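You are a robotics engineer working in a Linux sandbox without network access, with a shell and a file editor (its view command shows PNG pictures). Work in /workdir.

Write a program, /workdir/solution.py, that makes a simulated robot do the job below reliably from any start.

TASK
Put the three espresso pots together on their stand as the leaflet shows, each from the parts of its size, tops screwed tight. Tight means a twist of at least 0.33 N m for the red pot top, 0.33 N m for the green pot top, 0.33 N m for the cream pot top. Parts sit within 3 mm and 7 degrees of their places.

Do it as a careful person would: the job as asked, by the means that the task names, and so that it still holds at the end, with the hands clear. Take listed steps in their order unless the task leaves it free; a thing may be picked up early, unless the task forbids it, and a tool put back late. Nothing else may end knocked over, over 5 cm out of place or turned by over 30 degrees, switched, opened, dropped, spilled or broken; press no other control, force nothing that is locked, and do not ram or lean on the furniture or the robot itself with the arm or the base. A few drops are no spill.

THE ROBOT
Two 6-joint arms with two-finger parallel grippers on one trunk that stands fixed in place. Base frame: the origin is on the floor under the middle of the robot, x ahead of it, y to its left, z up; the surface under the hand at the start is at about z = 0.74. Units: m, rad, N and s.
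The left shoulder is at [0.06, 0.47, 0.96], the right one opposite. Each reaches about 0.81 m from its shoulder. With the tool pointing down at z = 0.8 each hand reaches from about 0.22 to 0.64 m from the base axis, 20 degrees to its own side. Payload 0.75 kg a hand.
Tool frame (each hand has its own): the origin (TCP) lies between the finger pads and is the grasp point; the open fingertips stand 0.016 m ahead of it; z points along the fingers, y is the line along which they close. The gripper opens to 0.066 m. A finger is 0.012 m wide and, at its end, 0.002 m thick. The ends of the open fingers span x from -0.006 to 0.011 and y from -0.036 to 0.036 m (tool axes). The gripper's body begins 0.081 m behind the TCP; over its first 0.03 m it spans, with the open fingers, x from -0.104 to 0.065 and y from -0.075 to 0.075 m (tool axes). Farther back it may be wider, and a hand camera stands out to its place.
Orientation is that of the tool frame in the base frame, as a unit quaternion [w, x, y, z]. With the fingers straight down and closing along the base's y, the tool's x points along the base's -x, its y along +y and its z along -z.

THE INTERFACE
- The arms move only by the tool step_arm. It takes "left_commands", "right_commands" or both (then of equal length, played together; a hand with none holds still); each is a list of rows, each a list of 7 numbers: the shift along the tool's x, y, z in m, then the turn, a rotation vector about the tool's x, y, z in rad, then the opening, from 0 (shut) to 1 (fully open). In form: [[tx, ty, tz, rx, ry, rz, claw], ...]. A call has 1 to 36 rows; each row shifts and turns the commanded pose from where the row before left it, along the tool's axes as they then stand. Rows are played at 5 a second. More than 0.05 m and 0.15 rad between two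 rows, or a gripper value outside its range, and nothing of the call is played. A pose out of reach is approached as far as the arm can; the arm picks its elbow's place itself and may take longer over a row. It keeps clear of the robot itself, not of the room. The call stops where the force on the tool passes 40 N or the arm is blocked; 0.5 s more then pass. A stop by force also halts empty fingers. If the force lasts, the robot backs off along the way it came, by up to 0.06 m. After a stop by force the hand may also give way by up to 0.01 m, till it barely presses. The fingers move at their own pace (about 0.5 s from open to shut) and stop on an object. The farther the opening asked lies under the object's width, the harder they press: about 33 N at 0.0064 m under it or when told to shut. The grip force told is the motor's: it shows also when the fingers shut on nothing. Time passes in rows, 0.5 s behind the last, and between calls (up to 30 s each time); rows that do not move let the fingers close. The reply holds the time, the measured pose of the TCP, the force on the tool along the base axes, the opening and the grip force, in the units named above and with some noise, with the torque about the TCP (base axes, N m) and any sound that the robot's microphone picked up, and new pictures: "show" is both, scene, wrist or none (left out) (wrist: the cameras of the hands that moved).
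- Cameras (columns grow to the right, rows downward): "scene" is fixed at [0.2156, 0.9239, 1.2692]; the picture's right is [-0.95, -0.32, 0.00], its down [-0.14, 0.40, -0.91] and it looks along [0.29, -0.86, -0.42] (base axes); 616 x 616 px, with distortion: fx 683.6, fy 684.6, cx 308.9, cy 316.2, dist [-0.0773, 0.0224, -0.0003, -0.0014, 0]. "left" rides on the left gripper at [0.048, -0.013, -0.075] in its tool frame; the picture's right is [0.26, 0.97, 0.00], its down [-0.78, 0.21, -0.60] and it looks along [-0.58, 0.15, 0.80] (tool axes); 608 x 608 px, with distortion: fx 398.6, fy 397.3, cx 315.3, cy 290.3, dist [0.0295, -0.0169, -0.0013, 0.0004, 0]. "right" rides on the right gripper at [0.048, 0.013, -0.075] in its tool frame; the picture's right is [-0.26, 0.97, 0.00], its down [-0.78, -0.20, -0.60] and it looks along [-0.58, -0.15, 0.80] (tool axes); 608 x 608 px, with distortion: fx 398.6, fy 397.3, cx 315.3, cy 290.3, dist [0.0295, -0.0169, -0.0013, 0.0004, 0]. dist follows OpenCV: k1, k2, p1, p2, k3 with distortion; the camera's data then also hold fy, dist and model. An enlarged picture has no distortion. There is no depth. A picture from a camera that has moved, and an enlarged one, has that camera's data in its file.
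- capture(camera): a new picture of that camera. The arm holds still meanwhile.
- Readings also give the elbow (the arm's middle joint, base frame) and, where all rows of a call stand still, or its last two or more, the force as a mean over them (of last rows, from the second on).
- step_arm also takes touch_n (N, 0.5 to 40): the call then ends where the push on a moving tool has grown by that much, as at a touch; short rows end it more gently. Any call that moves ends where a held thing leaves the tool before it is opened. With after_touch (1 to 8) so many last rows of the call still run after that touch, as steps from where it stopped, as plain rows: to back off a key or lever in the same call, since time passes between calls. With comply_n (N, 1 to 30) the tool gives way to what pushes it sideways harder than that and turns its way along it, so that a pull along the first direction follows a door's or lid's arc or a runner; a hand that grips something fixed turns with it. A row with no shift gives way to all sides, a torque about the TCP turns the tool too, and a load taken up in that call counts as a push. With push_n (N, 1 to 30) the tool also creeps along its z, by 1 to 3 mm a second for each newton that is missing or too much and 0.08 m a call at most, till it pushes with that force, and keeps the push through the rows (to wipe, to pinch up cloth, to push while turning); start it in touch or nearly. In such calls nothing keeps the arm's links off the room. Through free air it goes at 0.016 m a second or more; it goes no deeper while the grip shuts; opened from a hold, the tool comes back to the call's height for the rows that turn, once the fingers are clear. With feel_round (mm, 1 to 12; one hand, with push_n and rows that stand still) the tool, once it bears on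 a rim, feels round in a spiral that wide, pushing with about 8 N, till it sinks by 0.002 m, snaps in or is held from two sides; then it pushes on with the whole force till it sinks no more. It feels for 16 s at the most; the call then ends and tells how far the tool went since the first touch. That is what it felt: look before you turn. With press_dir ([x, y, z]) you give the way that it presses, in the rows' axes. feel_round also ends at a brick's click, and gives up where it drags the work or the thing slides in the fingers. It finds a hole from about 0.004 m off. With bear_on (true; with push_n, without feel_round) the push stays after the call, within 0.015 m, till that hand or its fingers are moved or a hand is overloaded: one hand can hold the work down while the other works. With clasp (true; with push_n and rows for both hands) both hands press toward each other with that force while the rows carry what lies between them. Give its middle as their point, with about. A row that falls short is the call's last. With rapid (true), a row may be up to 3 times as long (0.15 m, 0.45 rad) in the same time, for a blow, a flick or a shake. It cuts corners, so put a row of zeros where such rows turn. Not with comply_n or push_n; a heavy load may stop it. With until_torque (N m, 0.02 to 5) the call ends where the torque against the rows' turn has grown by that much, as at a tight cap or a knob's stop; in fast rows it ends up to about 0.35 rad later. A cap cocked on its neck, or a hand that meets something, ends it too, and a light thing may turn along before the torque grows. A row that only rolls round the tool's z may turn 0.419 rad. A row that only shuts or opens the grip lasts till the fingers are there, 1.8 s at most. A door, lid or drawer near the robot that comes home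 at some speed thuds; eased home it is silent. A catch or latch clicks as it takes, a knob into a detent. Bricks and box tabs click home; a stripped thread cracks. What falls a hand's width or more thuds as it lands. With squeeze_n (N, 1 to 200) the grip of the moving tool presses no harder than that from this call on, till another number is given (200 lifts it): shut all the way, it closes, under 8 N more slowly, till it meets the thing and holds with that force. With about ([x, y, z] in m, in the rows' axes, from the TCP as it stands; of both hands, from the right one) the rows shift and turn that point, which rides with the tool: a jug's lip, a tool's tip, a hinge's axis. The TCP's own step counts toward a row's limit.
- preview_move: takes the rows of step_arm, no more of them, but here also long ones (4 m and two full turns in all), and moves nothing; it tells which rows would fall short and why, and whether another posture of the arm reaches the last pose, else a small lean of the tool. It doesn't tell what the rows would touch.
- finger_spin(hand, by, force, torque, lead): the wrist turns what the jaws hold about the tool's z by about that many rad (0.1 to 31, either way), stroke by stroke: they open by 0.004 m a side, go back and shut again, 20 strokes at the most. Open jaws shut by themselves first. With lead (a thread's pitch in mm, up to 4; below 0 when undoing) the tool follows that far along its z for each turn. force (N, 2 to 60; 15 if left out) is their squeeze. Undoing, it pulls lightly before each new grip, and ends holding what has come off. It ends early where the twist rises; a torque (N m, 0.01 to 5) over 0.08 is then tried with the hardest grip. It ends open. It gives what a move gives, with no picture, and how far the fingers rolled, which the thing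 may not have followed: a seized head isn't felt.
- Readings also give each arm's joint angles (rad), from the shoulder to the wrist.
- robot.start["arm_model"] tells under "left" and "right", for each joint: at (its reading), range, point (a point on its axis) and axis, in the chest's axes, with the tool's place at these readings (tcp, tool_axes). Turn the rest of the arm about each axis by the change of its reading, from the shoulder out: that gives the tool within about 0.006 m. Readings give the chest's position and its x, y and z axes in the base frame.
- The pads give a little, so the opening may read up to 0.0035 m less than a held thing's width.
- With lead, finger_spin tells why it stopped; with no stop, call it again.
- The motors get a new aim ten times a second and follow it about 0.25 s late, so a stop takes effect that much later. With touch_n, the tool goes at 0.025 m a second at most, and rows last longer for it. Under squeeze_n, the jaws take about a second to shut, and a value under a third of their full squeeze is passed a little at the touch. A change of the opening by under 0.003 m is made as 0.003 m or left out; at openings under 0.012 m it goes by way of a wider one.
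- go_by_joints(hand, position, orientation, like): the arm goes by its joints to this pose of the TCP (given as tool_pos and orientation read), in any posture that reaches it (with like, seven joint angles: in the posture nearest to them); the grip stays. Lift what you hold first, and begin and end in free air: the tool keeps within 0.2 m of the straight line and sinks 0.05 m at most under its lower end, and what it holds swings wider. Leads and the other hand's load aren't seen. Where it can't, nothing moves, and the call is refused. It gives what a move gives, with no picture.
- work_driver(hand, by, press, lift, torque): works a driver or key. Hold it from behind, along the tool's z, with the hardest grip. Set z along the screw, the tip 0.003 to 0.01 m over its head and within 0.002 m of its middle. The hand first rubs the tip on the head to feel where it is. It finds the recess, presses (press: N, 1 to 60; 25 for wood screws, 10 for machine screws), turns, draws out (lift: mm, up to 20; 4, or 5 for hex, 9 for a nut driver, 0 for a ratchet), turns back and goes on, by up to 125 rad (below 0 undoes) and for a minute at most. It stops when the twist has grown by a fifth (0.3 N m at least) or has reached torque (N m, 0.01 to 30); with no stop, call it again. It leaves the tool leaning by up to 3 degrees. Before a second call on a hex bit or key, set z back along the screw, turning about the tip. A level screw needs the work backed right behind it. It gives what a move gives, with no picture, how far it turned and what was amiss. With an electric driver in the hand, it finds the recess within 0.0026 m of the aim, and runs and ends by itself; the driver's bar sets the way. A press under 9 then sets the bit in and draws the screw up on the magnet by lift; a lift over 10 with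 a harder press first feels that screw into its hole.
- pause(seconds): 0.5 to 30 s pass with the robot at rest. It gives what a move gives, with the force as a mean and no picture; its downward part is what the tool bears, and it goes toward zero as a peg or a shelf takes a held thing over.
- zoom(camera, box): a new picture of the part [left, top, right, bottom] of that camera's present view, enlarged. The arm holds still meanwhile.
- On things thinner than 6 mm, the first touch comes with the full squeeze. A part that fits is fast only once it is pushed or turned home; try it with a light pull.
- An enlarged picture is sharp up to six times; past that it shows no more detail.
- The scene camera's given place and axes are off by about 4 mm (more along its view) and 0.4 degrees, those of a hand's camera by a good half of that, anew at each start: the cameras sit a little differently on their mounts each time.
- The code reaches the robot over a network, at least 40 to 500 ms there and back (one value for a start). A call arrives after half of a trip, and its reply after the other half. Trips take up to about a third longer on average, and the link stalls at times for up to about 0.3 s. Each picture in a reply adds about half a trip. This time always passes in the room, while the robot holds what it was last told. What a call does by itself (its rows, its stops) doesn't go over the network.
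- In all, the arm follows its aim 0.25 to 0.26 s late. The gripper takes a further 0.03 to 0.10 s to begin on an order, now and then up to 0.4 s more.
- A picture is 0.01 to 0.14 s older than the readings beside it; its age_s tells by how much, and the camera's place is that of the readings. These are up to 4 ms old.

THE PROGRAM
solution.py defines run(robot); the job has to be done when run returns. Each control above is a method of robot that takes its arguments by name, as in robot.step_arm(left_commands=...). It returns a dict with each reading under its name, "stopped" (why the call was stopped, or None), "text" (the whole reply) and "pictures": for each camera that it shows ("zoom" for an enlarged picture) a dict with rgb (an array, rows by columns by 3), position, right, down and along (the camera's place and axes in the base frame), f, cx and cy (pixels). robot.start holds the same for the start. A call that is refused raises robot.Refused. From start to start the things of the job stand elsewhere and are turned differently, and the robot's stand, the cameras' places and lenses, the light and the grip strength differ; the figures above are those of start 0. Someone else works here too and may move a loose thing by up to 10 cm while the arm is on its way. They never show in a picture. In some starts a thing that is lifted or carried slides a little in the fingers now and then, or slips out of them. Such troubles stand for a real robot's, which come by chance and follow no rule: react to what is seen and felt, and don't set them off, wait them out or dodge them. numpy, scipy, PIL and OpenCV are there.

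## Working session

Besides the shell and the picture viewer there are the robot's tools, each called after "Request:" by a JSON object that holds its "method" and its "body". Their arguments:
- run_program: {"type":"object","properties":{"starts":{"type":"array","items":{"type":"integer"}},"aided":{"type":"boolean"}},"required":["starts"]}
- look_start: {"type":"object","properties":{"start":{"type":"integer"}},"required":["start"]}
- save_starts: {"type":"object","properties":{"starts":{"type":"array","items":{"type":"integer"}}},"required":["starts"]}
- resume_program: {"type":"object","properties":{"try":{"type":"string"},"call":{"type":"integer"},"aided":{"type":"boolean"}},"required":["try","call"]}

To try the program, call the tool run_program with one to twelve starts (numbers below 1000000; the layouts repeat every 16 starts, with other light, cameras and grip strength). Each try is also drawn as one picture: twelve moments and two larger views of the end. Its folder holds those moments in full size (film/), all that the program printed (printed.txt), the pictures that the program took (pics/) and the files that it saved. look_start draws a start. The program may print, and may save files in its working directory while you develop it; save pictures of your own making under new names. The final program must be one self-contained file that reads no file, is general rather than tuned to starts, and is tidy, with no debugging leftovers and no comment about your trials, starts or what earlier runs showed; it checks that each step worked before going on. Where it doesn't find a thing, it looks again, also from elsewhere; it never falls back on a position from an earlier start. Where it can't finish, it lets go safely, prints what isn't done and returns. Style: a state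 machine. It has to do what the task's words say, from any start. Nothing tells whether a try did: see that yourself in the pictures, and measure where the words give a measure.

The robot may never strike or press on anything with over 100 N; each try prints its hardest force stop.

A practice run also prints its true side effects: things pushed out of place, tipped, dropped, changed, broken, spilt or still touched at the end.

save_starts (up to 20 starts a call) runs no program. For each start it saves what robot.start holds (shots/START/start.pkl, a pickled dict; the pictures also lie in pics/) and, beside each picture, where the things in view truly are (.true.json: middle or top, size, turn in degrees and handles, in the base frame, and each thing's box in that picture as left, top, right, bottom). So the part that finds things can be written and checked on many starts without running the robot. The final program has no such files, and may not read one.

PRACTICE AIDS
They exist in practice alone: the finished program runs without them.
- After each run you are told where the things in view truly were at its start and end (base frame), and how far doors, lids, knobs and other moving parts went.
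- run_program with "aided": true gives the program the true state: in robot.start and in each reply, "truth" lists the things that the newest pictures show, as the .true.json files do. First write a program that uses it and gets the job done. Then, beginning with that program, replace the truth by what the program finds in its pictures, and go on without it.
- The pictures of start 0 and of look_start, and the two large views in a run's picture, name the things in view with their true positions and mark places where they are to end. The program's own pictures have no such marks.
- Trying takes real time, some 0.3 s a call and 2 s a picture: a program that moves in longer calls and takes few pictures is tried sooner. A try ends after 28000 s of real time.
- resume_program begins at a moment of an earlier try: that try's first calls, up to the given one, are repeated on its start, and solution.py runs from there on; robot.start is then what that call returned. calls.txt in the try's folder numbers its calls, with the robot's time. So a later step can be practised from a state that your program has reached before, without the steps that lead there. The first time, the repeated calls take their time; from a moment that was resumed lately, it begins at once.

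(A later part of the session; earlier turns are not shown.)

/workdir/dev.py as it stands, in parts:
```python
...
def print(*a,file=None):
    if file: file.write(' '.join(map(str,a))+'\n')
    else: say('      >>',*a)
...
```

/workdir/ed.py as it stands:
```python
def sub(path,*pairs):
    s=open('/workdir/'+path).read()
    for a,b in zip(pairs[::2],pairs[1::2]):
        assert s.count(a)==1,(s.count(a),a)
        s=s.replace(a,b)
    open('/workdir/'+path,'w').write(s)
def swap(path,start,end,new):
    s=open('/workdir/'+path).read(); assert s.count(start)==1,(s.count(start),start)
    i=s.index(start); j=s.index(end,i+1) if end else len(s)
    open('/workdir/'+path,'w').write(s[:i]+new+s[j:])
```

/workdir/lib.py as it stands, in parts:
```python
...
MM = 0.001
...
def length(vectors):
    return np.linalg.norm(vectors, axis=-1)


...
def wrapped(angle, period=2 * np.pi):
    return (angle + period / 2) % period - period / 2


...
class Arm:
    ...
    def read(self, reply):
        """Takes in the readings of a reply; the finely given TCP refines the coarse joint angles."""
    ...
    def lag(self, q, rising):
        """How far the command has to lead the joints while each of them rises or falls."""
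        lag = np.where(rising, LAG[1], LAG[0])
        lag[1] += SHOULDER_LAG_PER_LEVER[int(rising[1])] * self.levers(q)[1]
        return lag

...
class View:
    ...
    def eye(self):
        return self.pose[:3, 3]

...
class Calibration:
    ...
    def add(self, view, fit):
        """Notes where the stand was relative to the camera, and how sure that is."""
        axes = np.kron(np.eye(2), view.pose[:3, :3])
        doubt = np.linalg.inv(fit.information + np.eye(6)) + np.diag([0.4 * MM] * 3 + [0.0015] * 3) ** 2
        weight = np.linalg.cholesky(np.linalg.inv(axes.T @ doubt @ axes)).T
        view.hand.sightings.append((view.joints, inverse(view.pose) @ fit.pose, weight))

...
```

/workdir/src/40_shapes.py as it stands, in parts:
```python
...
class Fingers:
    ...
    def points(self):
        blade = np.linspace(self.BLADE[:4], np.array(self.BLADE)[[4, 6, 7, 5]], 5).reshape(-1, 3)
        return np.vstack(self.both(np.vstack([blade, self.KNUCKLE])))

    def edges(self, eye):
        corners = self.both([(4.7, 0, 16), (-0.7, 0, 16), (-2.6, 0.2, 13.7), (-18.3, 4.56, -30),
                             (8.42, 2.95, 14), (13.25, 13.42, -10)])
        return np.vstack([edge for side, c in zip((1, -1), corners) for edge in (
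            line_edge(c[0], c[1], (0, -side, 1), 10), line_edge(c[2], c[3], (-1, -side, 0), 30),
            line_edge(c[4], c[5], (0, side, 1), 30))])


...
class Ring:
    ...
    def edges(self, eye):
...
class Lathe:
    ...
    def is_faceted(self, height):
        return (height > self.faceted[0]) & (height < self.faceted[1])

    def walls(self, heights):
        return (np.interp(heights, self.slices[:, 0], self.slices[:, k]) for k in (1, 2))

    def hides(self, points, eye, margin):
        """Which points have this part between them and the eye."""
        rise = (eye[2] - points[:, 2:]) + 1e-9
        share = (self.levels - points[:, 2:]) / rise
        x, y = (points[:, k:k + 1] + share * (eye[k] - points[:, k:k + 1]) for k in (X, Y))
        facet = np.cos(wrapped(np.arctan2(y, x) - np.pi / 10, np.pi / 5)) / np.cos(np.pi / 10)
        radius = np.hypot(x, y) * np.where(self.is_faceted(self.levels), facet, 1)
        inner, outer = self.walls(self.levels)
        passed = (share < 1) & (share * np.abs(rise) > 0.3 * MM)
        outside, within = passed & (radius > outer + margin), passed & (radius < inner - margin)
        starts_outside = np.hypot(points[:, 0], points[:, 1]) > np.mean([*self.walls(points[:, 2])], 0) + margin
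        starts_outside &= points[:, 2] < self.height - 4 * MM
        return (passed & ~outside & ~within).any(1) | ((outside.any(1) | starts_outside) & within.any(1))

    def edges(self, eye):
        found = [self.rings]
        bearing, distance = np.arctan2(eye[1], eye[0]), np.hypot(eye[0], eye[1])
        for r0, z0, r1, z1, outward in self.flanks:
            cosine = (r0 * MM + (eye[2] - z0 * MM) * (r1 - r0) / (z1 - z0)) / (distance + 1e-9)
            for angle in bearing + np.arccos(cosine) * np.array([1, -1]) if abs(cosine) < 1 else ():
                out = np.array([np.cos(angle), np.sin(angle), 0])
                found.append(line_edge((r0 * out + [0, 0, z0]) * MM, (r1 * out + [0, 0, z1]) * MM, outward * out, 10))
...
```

```bash
cd /workdir; cat > t_str.py <<'E'
"""t_str.py RUN lo hi : one line a stroke"""
import sys,json,numpy as np
run='runs/'+sys.argv[1]; lo,hi=int(sys.argv[2]),int(sys.argv[3]); nm=sys.argv[4]
D=[json.loads(l) for l in open(run+'/log.jsonl')]
G={g[0]:g for g in map(json.loads,open(run+'/lag.jsonl'))}
col={'small':'red','medium':'green','large':'cream'}[nm]
def yaw(d,name):
    for t in d.get('truth') or []:
        if t['name']==name: return t['yaw']
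for i,d in enumerate(D):
    if lo<=d['n']<=hi and d['call']=='step_arm':
        s='left' if 'left_commands' in d['kw'] else 'right'
        p=D[i-1]
        if d.get('stopped'): print(d['n'],'STOP',d['stopped'][:80],d[s+'_force'])
        elif d['kw'][s+'_commands']>=12 and d[s+'_force'][2]>8 or d['kw'][s+'_commands']>=17:
            b=nm+' pot boiler'; t=col+' pot top'
            dy=lambda n:None if yaw(d,n) is None or yaw(p,n) is None else (yaw(d,n)-yaw(p,n)+180)%360-180
            print(d['n'],'open %.1f %.1f %.1f'%tuple(1e3*x[s+'_opening'] for x in (D[i-2],p,d)),'z %.1f %.1f'%(1e3*p[s+'_tool_pos'][2],1e3*d[s+'_tool_pos'][2]),'F0',p[s+'_force'],'F',d[s+'_force'],'T',d[s+'_wrist_torque'],'boiler',dy(b),'top',dy(t))
E
grep -n "enter\| way \|stopped" runs/043_start38/dev.txt | cut -c1-170 | head -40; grep -n "enter\| way " runs/043_start3[67]/dev.txt runs/043_start4*/dev.txt| cut -c1-130
```

```text
287:691 == enter small top
289:      way right [0.57 0.8  0.42] span 42.5 of 36.1 q [ 0.46  0.84  1.09  0.72  0.63 -1.12]
297:964 == enter small top
300:      way right [0.58 0.8  0.42] span 40.2 of 36.1 q [ 0.46  0.85  1.09  0.73  0.62 -1.13]
328:1041 == enter medium top
330:      way left [1.31 0.85 0.42] span 49.4 of 44.1 q [-0.79  0.98  0.79  0.65  0.67 -0.97]
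331:      !! recover stopped in row 13 (left hand): the force on the tool passed its limit at 40 N (the readings are from after the stop); the commanded pose is now the m
335:1184 == enter medium top
337:      way left [1.3  0.85 0.42] span 47.5 of 44.1 q [-0.79  0.98  0.79  0.6   0.65 -0.92]
338:      !! recover stopped in row 3 (left hand): the force on the tool passed its limit at 40 N (the readings are from after the stop); the commanded pose is now the me
342:1206 == enter medium top
345:      way left [1.36 0.85 0.42] span 47.8 of 44.1 q [-0.79  0.99  0.78  0.61  0.65 -0.94]
346:      !! recover stopped in row 3 (left hand): the force on the tool passed its limit at 40 N (the readings are from after the stop); the commanded pose is now the me
350:1229 == enter medium top
353:      way left [1.38 0.85 0.42] span 48.2 of 44.1 q [-0.8   0.99  0.79  0.69  0.67 -1.02]
354:      !! recover stopped in row 18 (left hand): the force on the tool passed its limit at 40 N (the readings are from after the stop); the commanded pose is now the m
358:1248 == enter medium top
360:      way left [1.37 0.85 0.42] span 44.1 of 44.1 q [-0.79  0.99  0.78  0.63  0.68 -0.96]
361:      !! recover stopped in row 3 (left hand): the force on the tool passed its limit at 40 N (the readings are from after the stop); the commanded pose is now the me
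365:1261 == enter medium top
367:      way left [1.35 0.85 0.42] span 47.5 of 44.1 q [-0.8   0.99  0.8   0.66  0.65 -1.  ]
runs/043_start36/dev.txt:319:698 == enter medium top
runs/043_start36/dev.txt:322:      way right [0.2  0.45 0.43] span 40.2 of 44.1 q [ 0.55  0.7   1.19  0.27  0.9  -0.56]
runs/043_start37/dev.txt:204:454 == enter small top
runs/043_start37/dev.txt:207:      way left [0.05 0.   0.9 ] span 34.3 of 36.1 q [-0.77  0.62  1.33  0.03  1.17 -0.9 ]
runs/043_start37/dev.txt:227:577 == enter large top
runs/043_start37/dev.txt:229:      way left [0.37 0.65 0.42] span 50.5 of 52.1 q [-0.85  0.72  1.16  0.54  0.7  -0.82]
runs/043_start42/dev.txt:217:581 == enter small top
runs/043_start42/dev.txt:219:      way right [0.24 0.5  0.42] span 33.0 of 36.1 q [ 0.83  0.74  1.18  0.25  0.77 -0.59]
```

```bash
cd /workdir; python3 t_str.py 043_start38 760 900 small; echo; python3 t_str.py 043_start38 1130 1300 medium; echo; python3 t_str.py 043_start37 660 720 large;  echo; python3 t_str.py 043_start35 720 760 small; echo; python3 t_str.py 043_start42 660 720 small
```

```text
763 open 38.6 43.0 44.2 z 867.2 870.5 F0 [-8.8, -4.9, 16.7] F [-11.5, -9.2, 16.4] T [0.29, -0.16, 0.24] boiler -1.0 top None
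770 open 38.6 43.2 44.2 z 867.0 870.5 F0 [-5.7, -3.6, 17.3] F [-13.7, -10.9, 15.5] T [0.14, -0.19, 0.32] boiler -1.0 top None
777 open 38.9 41.4 43.0 z 865.6 869.7 F0 [-4.8, -3.2, 15.8] F [-9.0, -8.9, 16.5] T [0.45, 0.31, 0.28] boiler -4.0 top None
784 open 37.7 38.4 43.5 z 863.3 869.8 F0 [-13.1, -5.8, 14.3] F [-12.4, -10.0, 15.2] T [0.31, -0.07, 0.27] boiler -1.0 top None
791 open 38.0 40.3 41.9 z 863.6 868.2 F0 [8.8, 2.8, 24.8] F [-10.3, -9.6, 20.7] T [0.67, -0.1, 0.27] boiler -5.0 top None
798 open 37.7 42.8 46.0 z 865.4 870.6 F0 [3.7, 1.1, 25.7] F [-11.3, -9.5, 21.7] T [0.95, -0.26, 0.03] boiler -2.0 top None
806 open 37.5 38.0 40.9 z 861.8 867.1 F0 [6.3, 2.3, 25.9] F [-2.3, -2.5, 20.2] T [0.5, 0.09, 0.04] boiler -4.0 top None
813 open 39.3 42.1 43.2 z 864.2 868.0 F0 [5.5, 1.9, 25.5] F [-10.1, -10.5, 20.5] T [0.4, -0.07, 0.29] boiler -2.0 top None
820 open 38.6 41.4 43.2 z 862.4 868.8 F0 [11.4, 3.8, 25.7] F [-7.9, -7.8, 18.5] T [0.63, -0.04, 0.3] boiler -4.0 top None
827 open 37.7 38.2 43.9 z 861.3 868.4 F0 [6.7, 2.9, 22.4] F [-12.7, -11.1, 21.4] T [0.27, -0.06, 0.42] boiler -38.0 top None
835 open 38.6 42.8 44.2 z 863.2 869.0 F0 [10.5, 2.2, 29.4] F [-9.5, -8.0, 24.9] T [0.33, 0.64, 0.5] boiler -42.0 top None
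843 open 37.3 38.4 43.7 z 861.0 868.3 F0 [17.2, 6.1, 29.7] F [-11.2, -10.5, 27.0] T [0.34, -0.02, 0.51] boiler -38.0 top None
851 open 38.6 40.3 41.4 z 861.7 868.5 F0 [6.7, 0.0, 35.0] F [-13.5, -10.5, 29.1] T [0.57, 0.45, 0.71] boiler -44.0 top None
859 open 39.3 40.7 46.7 z 861.8 879.0 F0 [20.6, 8.1, 32.8] F [-13.7, -11.5, 1.5] T [0.3, -0.09, 0.17] boiler -62.0 top None
867 open 40.7 46.7 46.7 z 870.2 899.3 F0 [1.0, 0.2, 4.9] F [-12.7, -11.3, 1.7] T [0.28, -0.1, 0.19] boiler 0.0 top None
875 open 40.7 46.7 46.7 z 870.6 898.3 F0 [3.2, 1.3, 3.9] F [-14.1, -12.4, 1.1] T [0.29, -0.1, 0.21] boiler 0.0 top None
883 open 40.7 46.7 46.7 z 870.8 900.1 F0 [0.6, -0.2, 2.4] F [-8.9, -8.9, 2.1] T [0.07, 0.04, 0.02] boiler 0.0 top None
891 open 40.7 46.7 46.7 z 871.2 899.2 F0 [-1.2, -0.3, 2.4] F [-12.1, -11.7, 1.1] T [0.22, -0.06, 0.14] boiler 0.0 top None
899 open 40.7 46.7 46.7 z 876.4 899.3 F0 [1.2, 0.0, 4.1] F [-11.5, -10.3, 2.1] T [0.25, -0.08, 0.2] boiler 0.0 top None

1137 open 47.1 47.8 49.9 z 884.8 888.0 F0 [-4.4, 5.2, 21.3] F [-12.8, 7.4, 21.2] T [0.04, -0.03, 0.2] boiler 1.0 top None
1145 open 46.0 49.7 50.4 z 885.0 887.9 F0 [7.6, -9.9, 22.7] F [-15.7, 10.6, 21.6] T [0.07, -0.45, 0.24] boiler -1.0 top None
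1152 open 46.0 46.9 49.9 z 883.6 887.3 F0 [5.5, -6.5, 22.4] F [-16.4, 11.0, 22.4] T [-0.19, -0.18, 0.31] boiler 1.0 top None
1159 open 46.5 47.8 50.6 z 883.9 887.5 F0 [6.0, -7.7, 23.2] F [-14.4, 9.9, 21.7] T [-0.08, -0.12, 0.28] boiler 0.0 top None
1166 open 45.8 49.5 51.3 z 884.1 888.2 F0 [10.4, -13.3, 27.1] F [-18.5, 11.9, 21.1] T [-0.08, -0.19, 0.47] boiler -23.0 top None
1172 open 46.2 47.8 53.6 z 882.8 891.6 F0 [1.5, -2.5, 24.4] F [-18.0, 14.0, 26.3] T [0.17, -0.98, 0.52] boiler -16.0 top None
1180 STOP stopped in row 13 (left hand): the force on the tool passed its limit at 40 N (t [14.0, -9.6, 3.5]
1197 open 43.5 46.5 47.8 z 882.2 886.1 F0 [7.9, -5.6, 27.4] F [-17.0, 9.0, 25.0] T [0.08, -0.53, 0.69] boiler -42.0 top None
1202 STOP stopped in row 3 (left hand): the force on the tool passed its limit at 40 N (th [5.7, -7.2, 3.5]
1220 open 44.6 45.3 47.1 z 881.9 885.3 F0 [16.8, -16.6, 29.2] F [-21.2, 12.8, 28.9] T [0.22, -0.58, 0.59] boiler -45.0 top None
1225 STOP stopped in row 3 (left hand): the force on the tool passed its limit at 40 N (th [2.1, -2.9, 2.1]
1244 STOP stopped in row 18 (left hand): the force on the tool passed its limit at 40 N (t [12.3, -7.6, 2.6]
1257 STOP stopped in row 3 (left hand): the force on the tool passed its limit at 40 N (th [-10.2, 11.5, 0.0]
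1273 open 43.9 45.8 47.6 z 882.1 885.8 F0 [2.6, -2.5, 27.3] F [-19.7, 12.6, 29.1] T [0.15, -0.54, 0.68] boiler -43.0 top None
1287 open 3.7 3.7 3.5 z 843.3 936.2 F0 [1.7, -0.1, -8.7] F [-2.8, 3.3, 0.9] T [-0.12, -0.19, 0.13] boiler 0.0 top None

665 open 47.4 47.4 47.7 z 896.7 894.0 F0 [5.7, -5.4, 13.7] F [-12.4, 6.3, 12.9] T [0.34, -0.28, 0.22] boiler -1.0 top None
672 open 47.1 47.4 47.7 z 896.6 893.7 F0 [10.4, -12.4, 12.7] F [-11.7, 5.3, 13.2] T [0.28, -0.31, 0.16] boiler -1.0 top None
679 open 47.1 47.4 47.7 z 895.8 893.0 F0 [8.9, -8.0, 19.8] F [-11.2, 5.3, 19.0] T [0.35, -0.38, 0.2] boiler 0.0 top None
686 open 47.1 47.4 47.7 z 895.7 892.8 F0 [10.8, -10.5, 19.6] F [-10.4, 4.6, 17.4] T [0.17, -0.33, 0.23] boiler 0.0 top None
693 open 47.4 47.7 48.0 z 895.8 892.7 F0 [3.2, 0.2, 18.6] F [-12.2, 5.9, 18.9] T [0.36, -0.47, 0.28] boiler -1.0 top None
700 open 47.7 48.0 48.7 z 895.5 893.1 F0 [14.6, -15.4, 23.5] F [-13.4, 8.1, 22.7] T [0.19, -0.13, 0.51] boiler -27.0 top None
707 open 48.0 48.4 49.0 z 895.5 893.4 F0 [10.0, -8.5, 28.9] F [-11.6, 5.9, 23.5] T [0.1, -0.1, 0.45] boiler -44.0 top None
714 open 47.7 48.0 48.0 z 895.5 893.1 F0 [8.7, -7.9, 26.9] F [-14.0, 7.0, 25.5] T [0.39, -0.49, 1.03] boiler -44.0 top None

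725 open 35.9 36.8 39.3 z 864.0 871.0 F0 [-1.3, 0.4, 16.7] F [-14.9, 8.2, 16.9] T [0.18, -0.42, 0.23] boiler -3.0 top None
732 open 35.7 36.8 39.8 z 863.7 870.6 F0 [-7.3, 6.5, 15.6] F [-9.6, 6.1, 16.8] T [0.19, -0.29, 0.18] boiler -3.0 top None
739 open 35.9 37.7 39.3 z 864.1 869.9 F0 [4.7, -6.8, 21.4] F [-12.2, 7.9, 22.1] T [0.02, -0.44, 0.26] boiler -4.0 top None
746 open 35.7 36.8 39.1 z 863.1 869.4 F0 [5.0, -7.4, 22.0] F [-9.3, 5.9, 21.5] T [0.07, -0.38, 0.24] boiler -2.0 top None
752 open 33.4 36.1 38.4 z 862.3 868.8 F0 [6.9, -8.6, 23.3] F [-13.8, 7.6, 21.9] T [0.22, -0.38, 0.2] boiler 0.0 top None
758 open 34.7 38.2 38.4 z 862.8 868.2 F0 [8.2, -9.2, 23.8] F [-11.3, 6.3, 21.5] T [0.36, -0.33, 0.19] boiler -1.0 top None

665 open 30.9 30.9 31.3 z 856.1 861.3 F0 [-0.3, -0.5, 13.1] F [-5.4, -8.0, 12.9] T [0.49, 0.25, 0.12] boiler -2.0 top None
672 open 30.3 30.9 31.6 z 855.7 860.9 F0 [0.4, 0.4, 15.1] F [-5.2, -9.2, 13.5] T [0.44, 0.24, 0.12] boiler -1.0 top None
679 open 30.3 30.9 31.3 z 854.8 860.3 F0 [3.5, 2.7, 22.2] F [-5.2, -10.0, 19.0] T [0.43, 0.39, 0.16] boiler -1.0 top None
687 open 30.9 31.3 31.6 z 854.8 860.4 F0 [7.5, 7.7, 22.9] F [-5.8, -9.8, 18.6] T [0.59, 0.37, 0.18] boiler -2.0 top None
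694 open 30.3 30.9 31.3 z 854.3 859.8 F0 [14.1, 14.6, 22.5] F [-4.6, -8.4, 19.3] T [0.64, 0.31, 0.14] boiler -1.0 top None
701 open 30.3 30.6 31.3 z 854.3 860.4 F0 [5.2, 6.8, 22.5] F [-4.3, -8.9, 19.6] T [0.34, 0.25, 0.43] boiler -14.0 top None
708 open 29.9 30.9 31.3 z 853.9 860.3 F0 [-8.7, -8.5, 20.4] F [-5.9, -9.4, 21.1] T [0.57, 0.22, 0.58] boiler -42.0 top None
716 open 30.3 30.6 31.3 z 853.7 860.5 F0 [-2.1, -3.8, 26.6] F [-6.9, -11.1, 24.7] T [0.43, 0.34, 0.56] boiler -42.0 top None
```

```bash
cd /workdir; python3 - <<'E'
import json
for l in open('runs/043_start38/log.jsonl'):
    d=json.loads(l)
    if d['n'] in (700,820):
        for t in d.get('truth') or []: 
            if 'top' in t['name'] or 'small pot' in t['name']: print(d['n'],{k:v for k,v in t.items() if k!='box'})
E
grep -n "until_torque" -r *.py src src_c7 2>/dev/null | head; ls; sed -n 1,12p runs/043_start38/printed.txt; tail -5 runs/043_start38/printed.txt | cut -c1-400
```

```text
700 {'name': 'small pot boiler', 'centre': [0.618, -0.12, 0.777], 'size': [0.061, 0.064, 0.05], 'yaw': -83.0, 'tilt': 0, 'foot_top_z': [0.752, 0.802]}
820 {'name': 'small pot boiler', 'centre': [0.618, -0.12, 0.777], 'size': [0.061, 0.064, 0.05], 'yaw': -115.0, 'tilt': 1, 'foot_top_z': [0.752, 0.803]}
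__pycache__
an.py
bias.py
both.sh
build.sh
cal2.py
cal3.pkl
cal3.py
ck.py
dev.py
devlib.py
dry.py
dv.py
e1.py
e2.py
e_hook.py
e_top.py
ed.py
exp.py
expl.py
fing.py
fitstand.py
fo.py
fs2.py
hy.py
kin.py
lag.pkl
lag0.py
lag1.py
lag2.py
leans.py
lib.py
m0.py
mock.py
mont.py
pics
quant.py
runs
shapefit.py
shots
shp.py
side.py
solution.py
src
src_c7
st.py
st2.py
stand0.pkl
stand1.pkl
start0
stiff.py
sv.py
t_cov.py
t_cup.py
t_dbg.py
t_find.py
t_g.py
t_han.py
t_leaf.py
t_ly.py
t_mint.py
t_mos.py
t_no.py
t_plan.py
t_rank.py
t_ring.py
t_s43.py
t_show.py
t_stand.py
t_str.py
t_top.py
t_ver.py
t_ver2.py
t_wall.py
t_why.py
th.py
tp.pkl
tp.py
tp2.py
tq.py
truth.py
v
vis.py
zs.py
The small boiler does not sit well.
The small boiler does not sit well.
In state take: the fingers did not close on the small gasket as they should
The large gasket does not sit well.
The small disc does not sit well.
The medium disc does not sit well.
In state carry: the place of the small top is not seen
In state leave: the small top is not seen
In state carry: the place of the medium top is not seen
In state stroke: the left arm was stopped: stopped in row 13 (left hand): the force on the tool passed its limit at 40 N (the readings are from after the stop); the commanded pose is now the measured one
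In state stroke: the left arm was stopped: stopped in row 3 (left hand): the force on the tool passed its limit at 40 N (the readings are from after the stop); the commanded pose is now the measured one
In state stroke: the left arm was stopped: stopped in row 3 (left hand): the force on the tool passed its limit at 40 N (the readings are from after the stop); the commanded pose is now the measured one
The medium lid is not where it was.
The medium lid is not where it was.
The medium lid is not where it was.
Not done: the large top is not in its place.
Not done: the large lid is not in its place.
```

```bash
cd /workdir; cat > t_ang.py <<'E'
"""relative yaw top-boiler between 'enter' and after 'leave'"""
import sys,json,re,glob,numpy as np
col={'small':'red','medium':'green','large':'cream'}
for run in sorted(sum((glob.glob('runs/'+a+'*') for a in sys.argv[1:]),[])):
    try: L=open(run+'/dev.txt').read().split('\n')
    except: continue
    D=[json.loads(l) for l in open(run+'/log.jsonl')]
    done=set()
    for i,l in enumerate(L):
        m=re.match(r'(\d+) == enter (\w+) top',l)
        if not m or m[2] in done: continue
        done.add(m[2]); n=int(m[1]); nm=m[2]
        way=next((x for x in L[i:i+6] if ' way ' in x),''); tw=[x for x in L[i:] if 'twists' in x][:1]
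        H=[]
        for d in D:
            T={t['name']:t for t in d.get('truth') or []}
            a,b=T.get(col[nm]+' pot top'),T.get(nm+' pot boiler')
            if a and b and d['n']>=n-4 and 'yaw' in a: H.append((d['n'],(a['yaw']-b['yaw'])%360,a['centre'][2]))
        if not H: print(run,nm,'none'); continue
        print(run[5:],nm,way.strip()[4:28],'first',H[0],'last',H[-1],'d %.0f'%((H[0][1]-H[-1][1])%180),tw[0][-42:] if tw else '')
E
python3 t_ang.py 043 041 042
```

```text
041_start0 small left [0.12 0.4  0.49] sp first (862, 343.0, 0.839) last (1182, 327.0, 0.825) d 16 , 0.14, 0.2, 0.11, 0.49, 0.54] turned 14.6
043_start0 medium right [0.07 0.15 0.9 ] s first (535, 267.0, 0.843) last (637, 253.0, 0.837) d 14  0.12, 0.12, 0.25, 0.54, 0.73] turned 16.2
runs/043_start33 small none
runs/043_start33 medium none
runs/043_start33 large none
runs/043_start34 small none
runs/043_start34 medium none
runs/043_start34 large none
runs/043_start35 small none
runs/043_start35 medium none
runs/043_start36 medium none
runs/043_start37 small none
runs/043_start37 large none
runs/043_start38 small none
runs/043_start38 medium none
runs/043_start42 small none
```

```bash
cd /workdir; for r in runs/043_start*; do awk -v R=${r#runs/043_} '/== approach .* top/{t=$4; p=$12; h=$6} /== approach .*(lid|disc|gasket|basket|boiler)/{t=""} t!="" && /seat_fit|sink|offset/{print R,t,h,p,$0}' $r/dev.txt; done | sed 's/  */ /g' | cut -c1-150 | awk '!/ring/' | head -90
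```

```text
start0 small left 0.18 seat_fit 436 small boiler n55 sup 0.20 [1.4, 2.5, -0.0] tilt 0.0
start0 small left 0.18 seat_fit 436 small boiler n79 sup 0.18 [-2.3, 5.0, -0.0] tilt 0.0
start0 small left 0.18 seat_fit 442 small boiler n69 sup 0.30 [0.5, -0.2, -0.0] tilt 0.0
start0 small left 0.18 seat_fit 442 small boiler n69 sup 0.30 [0.5, -0.2, -0.0] tilt 0.0
start0 small left 0.18 seat_fit 448 small boiler n73 sup 0.27 [0.7, -0.6, 0.0] tilt 0.0
start0 small left 0.18 seat_fit 448 small boiler n73 sup 0.27 [0.7, -0.6, 0.0] tilt 0.0
start0 small left 0.18 seat_fit 454 small boiler n75 sup 0.27 [0.6, 0.2, 0.0] tilt 0.0
start0 small left 0.18 seat_fit 454 small boiler n75 sup 0.34 [0.3, -0.3, 0.0] tilt 0.0
start0 small left 0.18 seat_fit 460 small boiler n72 sup 0.31 [0.1, -0.1, 0.0] tilt 0.0
start0 small left 0.18 seat_fit 460 small boiler n72 sup 0.31 [0.1, -0.1, 0.0] tilt 0.0
start0 small left 0.18 seat_fit 466 small boiler n74 sup 0.30 [0.3, 0.3, 0.0] tilt 0.0
start0 small left 0.18 seat_fit 466 small boiler n74 sup 0.30 [0.3, 0.3, 0.0] tilt 0.0
start0 small left 0.18 seat_fit 472 small boiler n73 sup 0.25 [0.8, 0.2, -0.0] tilt 0.0
start0 small left 0.18 seat_fit 472 small boiler n73 sup 0.26 [0.8, 0.2, -0.0] tilt 0.0
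start0 small left 0.18 seat_fit 478 small boiler n71 sup 0.27 [0.1, -0.4, 0.0] tilt 0.0
start0 small left 0.18 seat_fit 478 small boiler n71 sup 0.27 [0.1, -0.4, 0.0] tilt 0.0
start0 small left 0.18 seat_fit 484 small boiler n75 sup 0.32 [0.4, -0.3, 0.0] tilt 0.0
start0 small left 0.18 seat_fit 484 small boiler n75 sup 0.32 [0.4, -0.3, 0.0] tilt 0.0
start0 small left 0.18 sink 501 503 [1.1, 0.2, 0.3] q [-0.09 0.15 2.34 -0.19 0.56 -0.18]
start0 medium left 0.81 seat_fit 517 medium boiler n8 sup 0.38 [0.4, -1.0, 0.0] tilt 0.0
start0 medium left 0.81 sink 529 535 [1.9, 0.4, 2.9] q [-1. 0.9 0.93 0.35 0.62 -0.67]
start0 medium left 0.81 offset [-0.1, -0.6, -0.0] choose True False TRUE [9.0, -3.0, 0.0] tilt 0 yaw -19.0 (0)
start0 medium left 0.81 offset [-2.2, -1.7, -5.3] choose True True TRUE [-6.0, 7.0, -5.0] tilt 0 yaw 134.0 (0)
start33 small left 0.14 seat_fit 516 small boiler n90 sup 0.43 [0.6, 1.2, 0.1] tilt 0.0
start33 small left 0.14 sink 528 532 [-0.5, 0.8, 5.2] q [-0.6 0.22 1.99 -0.19 0.79 0.04]
start33 small left 0.14 offset [-0.9, 1.1, -0.0] choose True False 
start33 small left 0.14 offset [0.3, 0.9, -4.9] choose True True 
start33 medium left 0.12 seat_fit 650 medium boiler n86 sup 0.53 [-0.3, 1.8, 0.1] tilt 0.0
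start33 medium left 0.12 sink 662 668 [-1.3, -0.3, 1.2] q [-1.06 0.63 1.26 0.18 1.25 0.11]
start33 medium left 0.12 offset [-1.3, 0.3, -0.0] choose True False 
start33 medium left 0.12 offset [-4.3, 0.6, -5.3] choose True True 
start33 large left 0.11 seat_fit 757 large boiler n63 sup 0.23 [1.3, 0.4, -0.0] tilt 0.1
start33 large left 0.11 seat_fit 757 large boiler n92 sup 0.49 [-5.0, 1.5, 0.0] tilt 0.1
start33 large left 0.11 sink 769 775 [-0.5, -0.6, 0.6] q [-0.81 0.57 1.3 0.16 1.2 0.54]
start33 large left 0.11 offset [-0.2, 0.4, -0.0] choose True False 
start33 large left 0.11 offset [-2.0, 1.1, -5.7] choose True True 
start34 small left 0.14 seat_fit 504 small boiler n113 sup 0.47 [-1.4, 0.9, 0.1] tilt 0.0
start34 small left 0.14 sink 510 516 [0.8, -0.5, 1.4] q [-0.89 0.67 1.23 -0.14 1.17 -0.68]
start34 small left 0.14 offset [-0.3, -0.6, -0.0] choose True False 
start34 small left 0.14 offset [-2.9, 0.8, -5.0] choose True True 
start34 medium left 0.61 seat_fit 626 medium boiler n15 sup 0.45 [0.5, 0.1, 0.0] tilt 0.0
start34 medium left 0.61 sink 633 639 [1.3, -2.0, 5.6] q [-0.89 0.84 0.96 -0.18 0.79 0.51]
start34 medium left 0.61 offset [-0.2, 0.2, -0.0] choose True False 
start34 medium left 0.61 offset [-2.7, -2.8, -5.0] choose True True 
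start34 large left 0.23 seat_fit 799 large boiler n73 sup 0.42 [-2.4, 1.0, 0.0] tilt 0.1
start34 large left 0.23 sink 804 811 [0.1, -0.5, 0.7] q [-0.73 0.59 1.26 0.06 1.1 -0.93]
start34 large left 0.23 offset [-0.0, -0.8, -0.0] choose True False 
start34 large left 0.23 offset [-2.6, 0.3, -5.9] choose True True 
start35 small left 0.52 seat_fit 629 small boiler n53 sup 0.58 [-2.0, 0.2, -0.1] tilt 0.1
start35 small left 0.52 sink 636 641 [0.1, 0.1, 9.5] q [-0.71 0.74 1.16 -0.06 0.74 0.35]
start35 small left 0.52 offset [1.0, -0.7, -0.0] choose True False 
start35 medium left 0.12 seat_fit 1040 medium boiler n86 sup 0.43 [1.6, -2.2, 0.0] tilt 0.0
start35 medium left 0.12 sink 1052 1059 [-0.1, -1.0, 1.2] q [-0.94 0.66 1.17 0.08 1.26 0.04]
start35 medium left 0.12 offset [-0.4, -0.4, -0.0] choose True False 
start35 medium left 0.12 offset [-1.8, -0.1, -5.6] choose True True 
start35 large left 0.71 seat_fit 1155 large boiler n0 sup 0.00 [0.0, 0.0, 0.0] tilt 0.0
start35 large left 0.71 seat_fit 1155 large boiler n0 sup 0.00 [0.0, 0.0, 0.0] tilt 0.0
start35 large left 0.71 seat_fit 1161 large boiler n0 sup 0.00 [0.0, 0.0, 0.0] tilt 0.0
start35 large left 0.71 seat_fit 1161 large boiler n0 sup 0.00 [0.0, 0.0, 0.0] tilt 0.0
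start35 large left 0.71 seat_fit 1167 large boiler n0 sup 0.00 [0.0, 0.0, 0.0] tilt 0.0
start35 large left 0.71 seat_fit 1167 large boiler n0 sup 0.00 [0.0, 0.0, 0.0] tilt 0.0
start35 large left 0.71 seat_fit 1173 large boiler n0 sup 0.00 [0.0, 0.0, 0.0] tilt 0.0
start35 large left 0.71 seat_fit 1173 large boiler n0 sup 0.00 [0.0, 0.0, 0.0] tilt 0.0
start35 large left 0.71 seat_fit 1179 large boiler n0 sup 0.00 [0.0, 0.0, 0.0] tilt 0.0
start35 large left 0.71 seat_fit 1179 large boiler n0 sup 0.00 [0.0, 0.0, 0.0] tilt 0.0
start35 large left 0.71 seat_fit 1185 large boiler n0 sup 0.00 [0.0, 0.0, 0.0] tilt 0.0
start35 large left 0.71 seat_fit 1185 large boiler n0 sup 0.00 [0.0, 0.0, 0.0] tilt 0.0
start35 large left 0.71 seat_fit 1191 large boiler n0 sup 0.00 [0.0, 0.0, 0.0] tilt 0.0
start35 large left 0.71 seat_fit 1191 large boiler n0 sup 0.00 [0.0, 0.0, 0.0] tilt 0.0
start35 large left 0.71 seat_fit 1197 large boiler n0 sup 0.00 [0.0, 0.0, 0.0] tilt 0.0
start35 large left 0.71 seat_fit 1197 large boiler n0 sup 0.00 [0.0, 0.0, 0.0] tilt 0.0
start35 large left 0.71 seat_fit 1203 large boiler n0 sup 0.00 [0.0, 0.0, 0.0] tilt 0.0
start35 large left 0.71 seat_fit 1203 large boiler n0 sup 0.00 [0.0, 0.0, 0.0] tilt 0.0
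start35 large left 0.71 sink 1217 1220 [-0.2, -0.4, 1.1] q [-0.13 0.94 1.01 0.01 0.55 0.04]
start36 medium left 0.12 sink 663 665 [0.1, -0.9, 1.9] q [-1.2 0.74 1.29 0.19 1.13 0.41]
start36 medium right 0.32 seat_fit 681 medium boiler n75 sup 0.34 [-2.5, -0.8, -0.0] tilt 0.0
start36 medium right 0.32 seat_fit 681 medium boiler n74 sup 0.50 [-3.2, -0.4, 0.1] tilt 0.0
start36 medium right 0.32 sink 688 694 [-0.3, -0.7, 0.9] q [ 0.58 0.66 1.22 -0.08 0.98 0.78]
start36 medium right 0.32 offset [-0.3, -0.1, -0.0] choose True False 
start36 medium right 0.32 offset [-0.2, -1.4, -5.3] choose True True 
start37 small left 0.14 seat_fit 435 small boiler n93 sup 0.51 [-1.6, 1.9, 0.1] tilt 0.1
start37 small left 0.14 sink 444 450 [0.6, -0.4, 2.4] q [-0.89 0.59 1.37 0.18 1.14 0.16]
start37 small left 0.14 offset [-0.7, 0.6, -0.0] choose True False 
start37 small left 0.14 offset [-0.4, 1.8, -5.2] choose True True 
start37 large left 0.41 seat_fit 556 large boiler n35 sup 0.42 [-0.4, 0.9, -0.0] tilt 0.1
start37 large left 0.41 sink 568 573 [0.7, 1.0, 2.5] q [-0.77 0.73 1.05 -0.09 0.95 0.63]
start37 large left 0.41 offset [0.4, 0.5, -0.0] choose True False 
start37 large left 0.41 offset [-0.4, 0.8, -5.3] choose True True 
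start38 small left 0.14 sink 645 648 [1.9, -1.0, 2.9] q [-1.01 0.75 1.28 0.1 0.98 0.74]
start38 small right 0.62 seat_fit 663 small boiler n46 sup 0.25 [0.3, 0.6, -0.0] tilt 0.0
```

```bash
cd /workdir; cp -r src src_c9; python3 - <<'E'
from ed import *
swap('src/40_shapes.py','    def hides(self, points, eye, margin):','    def edges(self, eye):\n        found = [self.rings]','''    def hides(self, points, eye, margin):
        """Which points have this part between them and the eye."""
        rays = eye - points
        share = (self.levels - points[:, 2:]) / (rays[:, 2:] + 1e-9)
        passed, z = (share < 1) & (share * np.abs(rays[:, 2:]) > 0.3 * MM), self.levels
        if abs(eye[Z] - self.height / 2) < length(eye[:2]):
            abreast = -(points * rays)[:, :2].sum(1, keepdims=True) / (rays[:, :2] ** 2).sum(1, keepdims=True)
            more = abreast + np.linspace(-1, 1, 7) * self.radius / length(rays)[:, None]
            heights = points[:, 2:] + more * rays[:, 2:]
            passed = np.hstack([passed, (more * length(rays)[:, None] > 3 * MM) & (heights > 0) & (heights < self.height)])
            share, z = np.hstack([share, more]), np.hstack([np.broadcast_to(z, share.shape), heights])
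        x, y = (points[:, k:k + 1] + share * rays[:, k:k + 1] for k in (X, Y))
        facet = np.cos(wrapped(np.arctan2(y, x) - np.pi / 10, np.pi / 5)) / np.cos(np.pi / 10)
        radius = np.hypot(x, y) * np.where(self.is_faceted(z), facet, 1)
        inner, outer = self.walls(z)
        outside, within = passed & (radius > outer + margin), passed & (radius < inner - margin)
        starts_outside = np.hypot(points[:, 0], points[:, 1]) > np.mean([*self.walls(points[:, 2])], 0) + margin
        starts_outside &= points[:, 2] < self.height - 4 * MM
        return (passed & ~outside & ~within).any(1) | ((outside.any(1) | starts_outside) & within.any(1))

''')
E
./build.sh dev.py; cat shapefit.py | head -60; cat dv.py | head -40; grep -n "basket" runs/043_start{40,37,0,36,39,41,43}/dev.txt | grep "examined\|held" | cut -c1-130 | head -70
```

```text
"""shapefit.py RUN...: corrections (dr, dz) of each rim, from views near the stand with truth"""
from bias import *
R=Room(); P={p.name:p for p in R.parts.values()}
def collect(runs,limit=400):
    data=[]
    for run in runs:
        T=truths(run)
        for (n,kind,nm,before,pose,sup,loc) in fits(run):
            if nm=='ring' or sup<0.45 or len(loc[0])<40: continue
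            p=P[nm]; t=T.get(n,{}).get((nm.split()[1],p.size)); st=T.get(n,{}).get(('stand',None))
            if t is None or st is None or t.get('tilt',0)>1 or tilt_of(pose)>2.5*DEG: continue
            c=np.array(t['centre'])
            if length(c[:2]-st['centre'][:2])>0.13: continue
            h=p.shape.height
            if isinstance(p,Top): c[:2]-=9.2*MM*np.array([np.cos(t['yaw']*DEG),np.sin(t['yaw']*DEG)]); h+=1*MM
            data.append((run,n,kind,p,pose,c,h,loc[0]))
    return data
def solve(data,only=None):
    keys={}; rows=[]
    def idx(k): return keys.setdefault(k,len(keys))
    blocks=[]
    for run,n,kind,p,pose,c,h,loc in data:
        v=viewof(run,n); shape=p.held_shape if kind=='held_fit' and hasattr(p,'held_shape') else p.shape
        hid=[]
        o=Outline(shape,pose,v)
        if kind!='held_fit':   # keep only points near those that were visible then
            d=length(o.local[:,None]-loc[None]).min(1)<3.0*MM
            for a in('local','pixels','normals','signed'): setattr(o,a,getattr(o,a)[d])
        if len(o.local)<20: continue
        o.search(max(1.5,0.6*MM*v.scale(pose[:3,3])))
        m=o.misses(pose); w=np.clip(o.strengths/8,0,1)*0.1/0.5**2/(1+(m/1.2)**2)**1.5
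        J=np.stack([(o.misses(nudged(pose,s))-m)/1e-6 for s in np.eye(6)*1e-6],1)*MM
        cols=[];ids=[]; used=np.zeros(len(m),bool)
        rad=np.hypot(o.local[:,0],o.local[:,1])
        for k,(r,z,*_) in enumerate(shape.rims):
            on=(np.abs(o.local[:,2]-z*MM)<1e-6)&(np.abs(rad/(r*MM)-0.98)<0.035)
            if on.sum()<3: continue
            used|=on
            for j,d in enumerate((o.local*[1,1,0]/(r*MM),np.array([0,0,1.]))):
                px=v.project(apply(pose,o.local+1e-6*d))-v.project(apply(pose,o.local))
                cols.append(on*(px*o.normals).sum(1)/1e-6*MM); ids.append(idx((type(p).__name__,k,'rz'[j])))
        w=w*used
        off=[idx((run,v.side,a)) for a in 'xyz']
        # rows: edges, centre, tilt
        cen=apply(pose,[0,0,h/2]); Jc=np.stack([(apply(nudged(pose,s),[0,0,h/2])-cen)/1e-6 for s in np.eye(6)*1e-6],1)
        sc=np.array([0.6,0.6,0.5]); A=np.vstack([J*np.sqrt(w)[:,None],Jc/sc[:,None],np.c_[np.zeros((3,3)),np.eye(3)/np.array([12,12,100])]])
        Bm=np.zeros((len(A),len(ids)+3))
        if cols: Bm[:len(m),:len(ids)]=np.stack(cols,1)*np.sqrt(w)[:,None]
        Bm[len(m):len(m)+3,len(ids):]=-np.diag(1/sc)
        tl=between(shift(*pose[:3,3])@turn(Z,yaw_of(pose)),pose)[3:]/MM
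        res=np.r_[m*np.sqrt(w),(cen-c)/MM/sc,tl/np.array([12,12,100])]
        Q=np.eye(len(A))-A@np.linalg.pinv(A)
        blocks.append((ids+off,Q@Bm,Q@res,type(p).__name__,p.size))
    N=len(keys); x=np.zeros(N); wt=np.ones(len(blocks))
    for it in range(5):
        H=np.diag([1/1.5**2 if k[2] in('r','z') and isinstance(k[1],int) else 1/0.6**2 if k[2]=='z' else 1e-4 for k in keys]); g=np.zeros(N)
        for (ids,B,r,*_),u in zip(blocks,wt): H[np.ix_(ids,ids)]+=u*B.T@B; g[ids]+=u*B.T@r
        x=-np.linalg.solve(H,g); chi=np.array([np.sum((r+B@x[ids])**2) for ids,B,r,*_ in blocks]); wt=1/(1+chi/(2*np.median(chi)))*1.5
    sd=np.sqrt(np.diag(np.linalg.inv(H)))
    for k,i in sorted(keys.items(),key=lambda t:str(t[0])):
from lib import *
import pickle,json,glob,os,sys
from PIL import Image
np.set_printoptions(precision=3,suppress=True,linewidth=200)
def oldpic(path):
    d=json.load(open(path.replace('.png','.json'))); d['rgb']=np.array(Image.open(path).convert('RGB')); return d
def loadpic(f):
    d=pickle.load(open(f,'rb')); d['rgb']=cv2.imdecode(np.frombuffer(d['rgb'],np.uint8),1)[...,::-1].copy(); return d
def drawo(o,pose=None,im=None,k=1,col=(255,0,0)):
    v=o.view
    if im is None: im=cv2.resize(v.rgb,None,fx=k,fy=k,interpolation=cv2.INTER_CUBIC)
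    px=o.pixels if pose is None else v.project(apply(pose,o.local))
    m=o.misses(pose) if pose is not None else o.offsets
    for u,s,e in zip((px+.5)*k-.5,o.strengths,m):
        cv2.circle(im,(int(u[0]*16),int(u[1]*16)),12,(0,0,255) if (s>2 and abs(e)<1.2) else col,-1,cv2.LINE_AA,4)
    return im
def sheet(ims,cols,size=None,out='v/a.png',labels=None):
    if size: ims=[cv2.resize(i,(size,int(size*i.shape[0]/i.shape[1])),interpolation=cv2.INTER_AREA if size<i.shape[1] else cv2.INTER_CUBIC) for i in ims]
    h=max(i.shape[0] for i in ims);w=max(i.shape[1] for i in ims);R=(len(ims)+cols-1)//cols
    M=np.zeros((h*R,w*cols,3),np.uint8)
    for k,i in enumerate(ims):
        M[k//cols*h:k//cols*h+i.shape[0],k%cols*w:k%cols*w+i.shape[1]]=i
        if labels is not None:
            cv2.putText(M,str(labels[k]),(k%cols*w+3,k//cols*h+13),0,.45,(0,0,0),3);cv2.putText(M,str(labels[k]),(k%cols*w+3,k//cols*h+13),0,.45,(255,255,0))
    Image.fromarray(M).save(out)
class R0: start=pickle.load(open('/workdir/shots/0/start.pkl','rb'))
runs/043_start40/dev.txt:72:      examined 235 small basket n204 sup 0.26 [18.4, 50.6, -0.3] tilt 64.4
runs/043_start40/dev.txt:77:      examined 243 small basket n204 sup 0.25 [11.8, 46.3, -1.3] tilt 63.5
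runs/043_start40/dev.txt:82:      examined 251 small basket n172 sup 0.29 [-4.8, 7.2, 3.8] tilt 65.3
runs/043_start40/dev.txt:87:      examined 259 small basket n171 sup 0.29 [-3.8, 6.8, 2.1] tilt 65.2
runs/043_start40/dev.txt:92:      examined 267 small basket n204 sup 0.28 [13.4, 47.8, -1.0] tilt 63.6
runs/043_start40/dev.txt:97:      examined 275 small basket n163 sup 0.27 [-14.7, 21.5, 0.7] tilt 66.9
runs/043_start40/dev.txt:102:      examined 283 small basket n169 sup 0.28 [-2.2, 7.6, 3.6] tilt 64.8
runs/043_start40/dev.txt:107:      examined 291 small basket n229 sup 0.27 [-0.8, -0.9, 0.8] tilt 63.4
runs/043_start40/dev.txt:112:      examined 299 small basket n171 sup 0.30 [-4.6, 7.1, 3.7] tilt 65.3
runs/043_start40/dev.txt:128:      examined 370 medium basket n156 sup 0.31 [1.0, 1.5, 1.3] tilt 63.3
runs/043_start40/dev.txt:132:      examined 378 large basket n154 sup 0.67 [-1.9, 2.0, 1.7] tilt 0.8
runs/043_start40/dev.txt:136:      held_fit 388 large basket n126 sup 0.59 [0.9, -0.7, 0.3] tilt 1.0
runs/043_start40/dev.txt:139:      held_fit 391 large basket n127 sup 0.52 [0.1, -0.2, -0.1] tilt 1.1
runs/043_start40/dev.txt:144:      examined 413 large basket n35 sup 0.34 [6.5, 3.3, -6.0] tilt 0.7
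runs/043_start37/dev.txt:49:      examined 172 small basket n177 sup 0.55 [-3.1, 0.7, 3.3] tilt 0.4
runs/043_start37/dev.txt:58:      examined 187 small basket n202 sup 0.32 [-4.2, -3.4, 5.1] tilt 64.7
runs/043_start37/dev.txt:63:      examined 195 small basket n202 sup 0.52 [-1.1, -0.1, -0.7] tilt 63.0
runs/043_start37/dev.txt:68:      held_fit 206 small basket n171 sup 0.46 [-1.1, -0.2, 0.2] tilt 0.9
runs/043_start37/dev.txt:71:      held_fit 209 small basket n171 sup 0.52 [2.1, 1.4, -0.5] tilt 0.4
runs/043_start37/dev.txt:78:      examined 223 medium basket n194 sup 0.28 [-0.5, 0.8, 1.2] tilt 67.1
runs/043_start37/dev.txt:83:      examined 231 medium basket n159 sup 0.23 [-32.9, 6.0, -1.5] tilt 67.3
runs/043_start37/dev.txt:88:      examined 239 medium basket n137 sup 0.26 [-1.0, 1.6, 1.6] tilt 70.6
runs/043_start37/dev.txt:93:      examined 247 medium basket n191 sup 0.29 [-0.1, 0.3, 0.3] tilt 67.3
runs/043_start37/dev.txt:98:      examined 255 medium basket n198 sup 0.27 [-1.2, 2.1, 2.5] tilt 67.9
runs/043_start37/dev.txt:103:      examined 263 medium basket n193 sup 0.29 [0.5, 0.8, 0.4] tilt 67.4
runs/043_start37/dev.txt:108:      examined 271 medium basket n192 sup 0.25 [-0.3, -1.9, 2.9] tilt 70.6
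runs/043_start37/dev.txt:113:      examined 279 medium basket n144 sup 0.28 [-50.8, 29.4, 0.0] tilt 69.5
runs/043_start37/dev.txt:118:      examined 287 medium basket n193 sup 0.27 [0.6, 1.1, 0.1] tilt 67.1
runs/043_start37/dev.txt:123:      examined 295 large basket n175 sup 0.58 [-2.2, 0.3, 2.1] tilt 0.4
runs/043_start37/dev.txt:128:      held_fit 308 large basket n160 sup 0.43 [1.1, 0.9, 0.2] tilt 1.6
runs/043_start37/dev.txt:131:      held_fit 311 large basket n161 sup 0.40 [1.2, 0.5, -0.3] tilt 0.3
runs/043_start0/dev.txt:49:      examined 169 small basket n175 sup 0.57 [-3.0, 0.5, 4.2] tilt 0.1
runs/043_start0/dev.txt:57:      examined 184 small basket n174 sup 0.56 [-2.3, -0.9, 4.7] tilt 0.1
runs/043_start0/dev.txt:62:      held_fit 196 small basket n164 sup 0.51 [0.3, 0.3, -0.7] tilt 0.5
runs/043_start0/dev.txt:65:      held_fit 199 small basket n163 sup 0.50 [-0.3, 0.0, 0.1] tilt 0.2
runs/043_start0/dev.txt:72:      examined 211 medium basket n175 sup 0.55 [-3.4, -0.7, 3.7] tilt 0.8
runs/043_start0/dev.txt:77:      held_fit 223 medium basket n130 sup 0.59 [2.2, 1.0, -0.5] tilt 0.6
runs/043_start0/dev.txt:80:      held_fit 226 medium basket n131 sup 0.56 [0.4, 0.0, -0.1] tilt 0.3
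runs/043_start0/dev.txt:87:      examined 246 large basket n178 sup 0.58 [-0.4, -2.3, 3.5] tilt 0.7
runs/043_start36/dev.txt:90:      examined 242 small basket n149 sup 0.65 [-2.8, 1.3, 4.3] tilt 0.6
runs/043_start36/dev.txt:95:      held_fit 254 small basket n127 sup 0.60 [0.2, 0.2, 0.2] tilt 0.5
runs/043_start36/dev.txt:98:      held_fit 257 small basket n127 sup 0.62 [0.0, -0.1, 0.0] tilt 0.2
runs/043_start36/dev.txt:105:      examined 279 medium basket n145 sup 0.64 [-1.9, -0.3, 4.5] tilt 0.3
runs/043_start36/dev.txt:109:      held_fit 288 medium basket n120 sup 0.50 [0.1, -0.5, -0.0] tilt 1.2
runs/043_start36/dev.txt:112:      held_fit 291 medium basket n120 sup 0.61 [0.4, -0.3, -0.1] tilt 0.7
runs/043_start36/dev.txt:119:      examined 313 large basket n146 sup 0.04 [-9.1, 7.9, -3.5] tilt 12.3
runs/043_start36/dev.txt:124:      examined 321 large basket n193 sup 0.34 [0.2, 0.1, -1.8] tilt 64.8
runs/043_start36/dev.txt:129:      examined 329 large basket n208 sup 0.33 [1.2, -0.1, -1.9] tilt 63.7
runs/043_start36/dev.txt:134:      examined 337 large basket n196 sup 0.33 [1.2, 0.1, -2.1] tilt 64.2
runs/043_start36/dev.txt:139:      examined 345 large basket n225 sup 0.41 [1.9, -0.1, -4.2] tilt 62.8
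runs/043_start36/dev.txt:143:      held_fit 356 large basket n167 sup 0.41 [-2.8, 0.2, -0.7] tilt 1.6
runs/043_start36/dev.txt:146:      held_fit 359 large basket n166 sup 0.43 [0.1, 0.1, 0.1] tilt 0.6
runs/043_start36/dev.txt:153:      examined 372 large basket n120 sup 0.66 [0.4, -0.8, 0.4] tilt 0.5
runs/043_start36/dev.txt:158:      held_fit 384 large basket n122 sup 0.53 [1.6, 1.0, -0.2] tilt 1.5
runs/043_start36/dev.txt:164:      held_fit 390 large basket n122 sup 0.52 [-0.1, -0.1, 0.0] tilt 0.5
runs/043_start36/dev.txt:170:      held_fit 396 large basket n122 sup 0.52 [0.0, -0.0, 0.0] tilt 0.1
runs/043_start36/dev.txt:176:      held_fit 402 large basket n122 sup 0.52 [0.0, 0.0, -0.0] tilt 0.2
runs/043_start36/dev.txt:182:      held_fit 408 large basket n122 sup 0.52 [-0.0, 0.1, -0.0] tilt 0.3
runs/043_start36/dev.txt:184:      held_fit 410 large basket n122 sup 0.59 [-0.2, -0.0, 0.0] tilt 0.5
runs/043_start39/dev.txt:110:      examined 305 medium basket n175 sup 0.58 [-5.4, -2.0, 3.3] tilt 0.1
runs/043_start39/dev.txt:114:      held_fit 315 medium basket n164 sup 0.55 [0.6, 0.8, -1.0] tilt 0.9
runs/043_start39/dev.txt:117:      held_fit 318 medium basket n166 sup 0.49 [-0.5, -0.9, 0.2] tilt 0.7
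runs/043_start39/dev.txt:122:      examined 331 medium basket n160 sup 0.37 [8.1, 4.0, 12.3] tilt 8.1
runs/043_start39/dev.txt:125:      examined 333 medium basket n150 sup 0.37 [9.8, 9.6, -6.7] tilt 8.8
runs/043_start39/dev.txt:131:      examined 350 medium basket n164 sup 0.31 [-0.1, -6.0, 10.4] tilt 9.7
runs/043_start39/dev.txt:139:      examined 366 medium basket n118 sup 0.19 [-46.3, 27.9, -2.3] tilt 64.9
runs/043_start39/dev.txt:147:      examined 416 large basket n154 sup 0.64 [-4.8, 0.0, 2.7] tilt 0.1
runs/043_start39/dev.txt:152:      held_fit 431 large basket n125 sup 0.58 [0.1, 1.0, -0.8] tilt 0.6
runs/043_start39/dev.txt:154:      held_fit 433 large basket n123 sup 0.63 [-0.3, -0.0, 0.1] tilt 0.4
runs/043_start39/dev.txt:158:      examined 445 large basket n178 sup 0.21 [1.5, -8.6, 10.4] tilt 1.3
```

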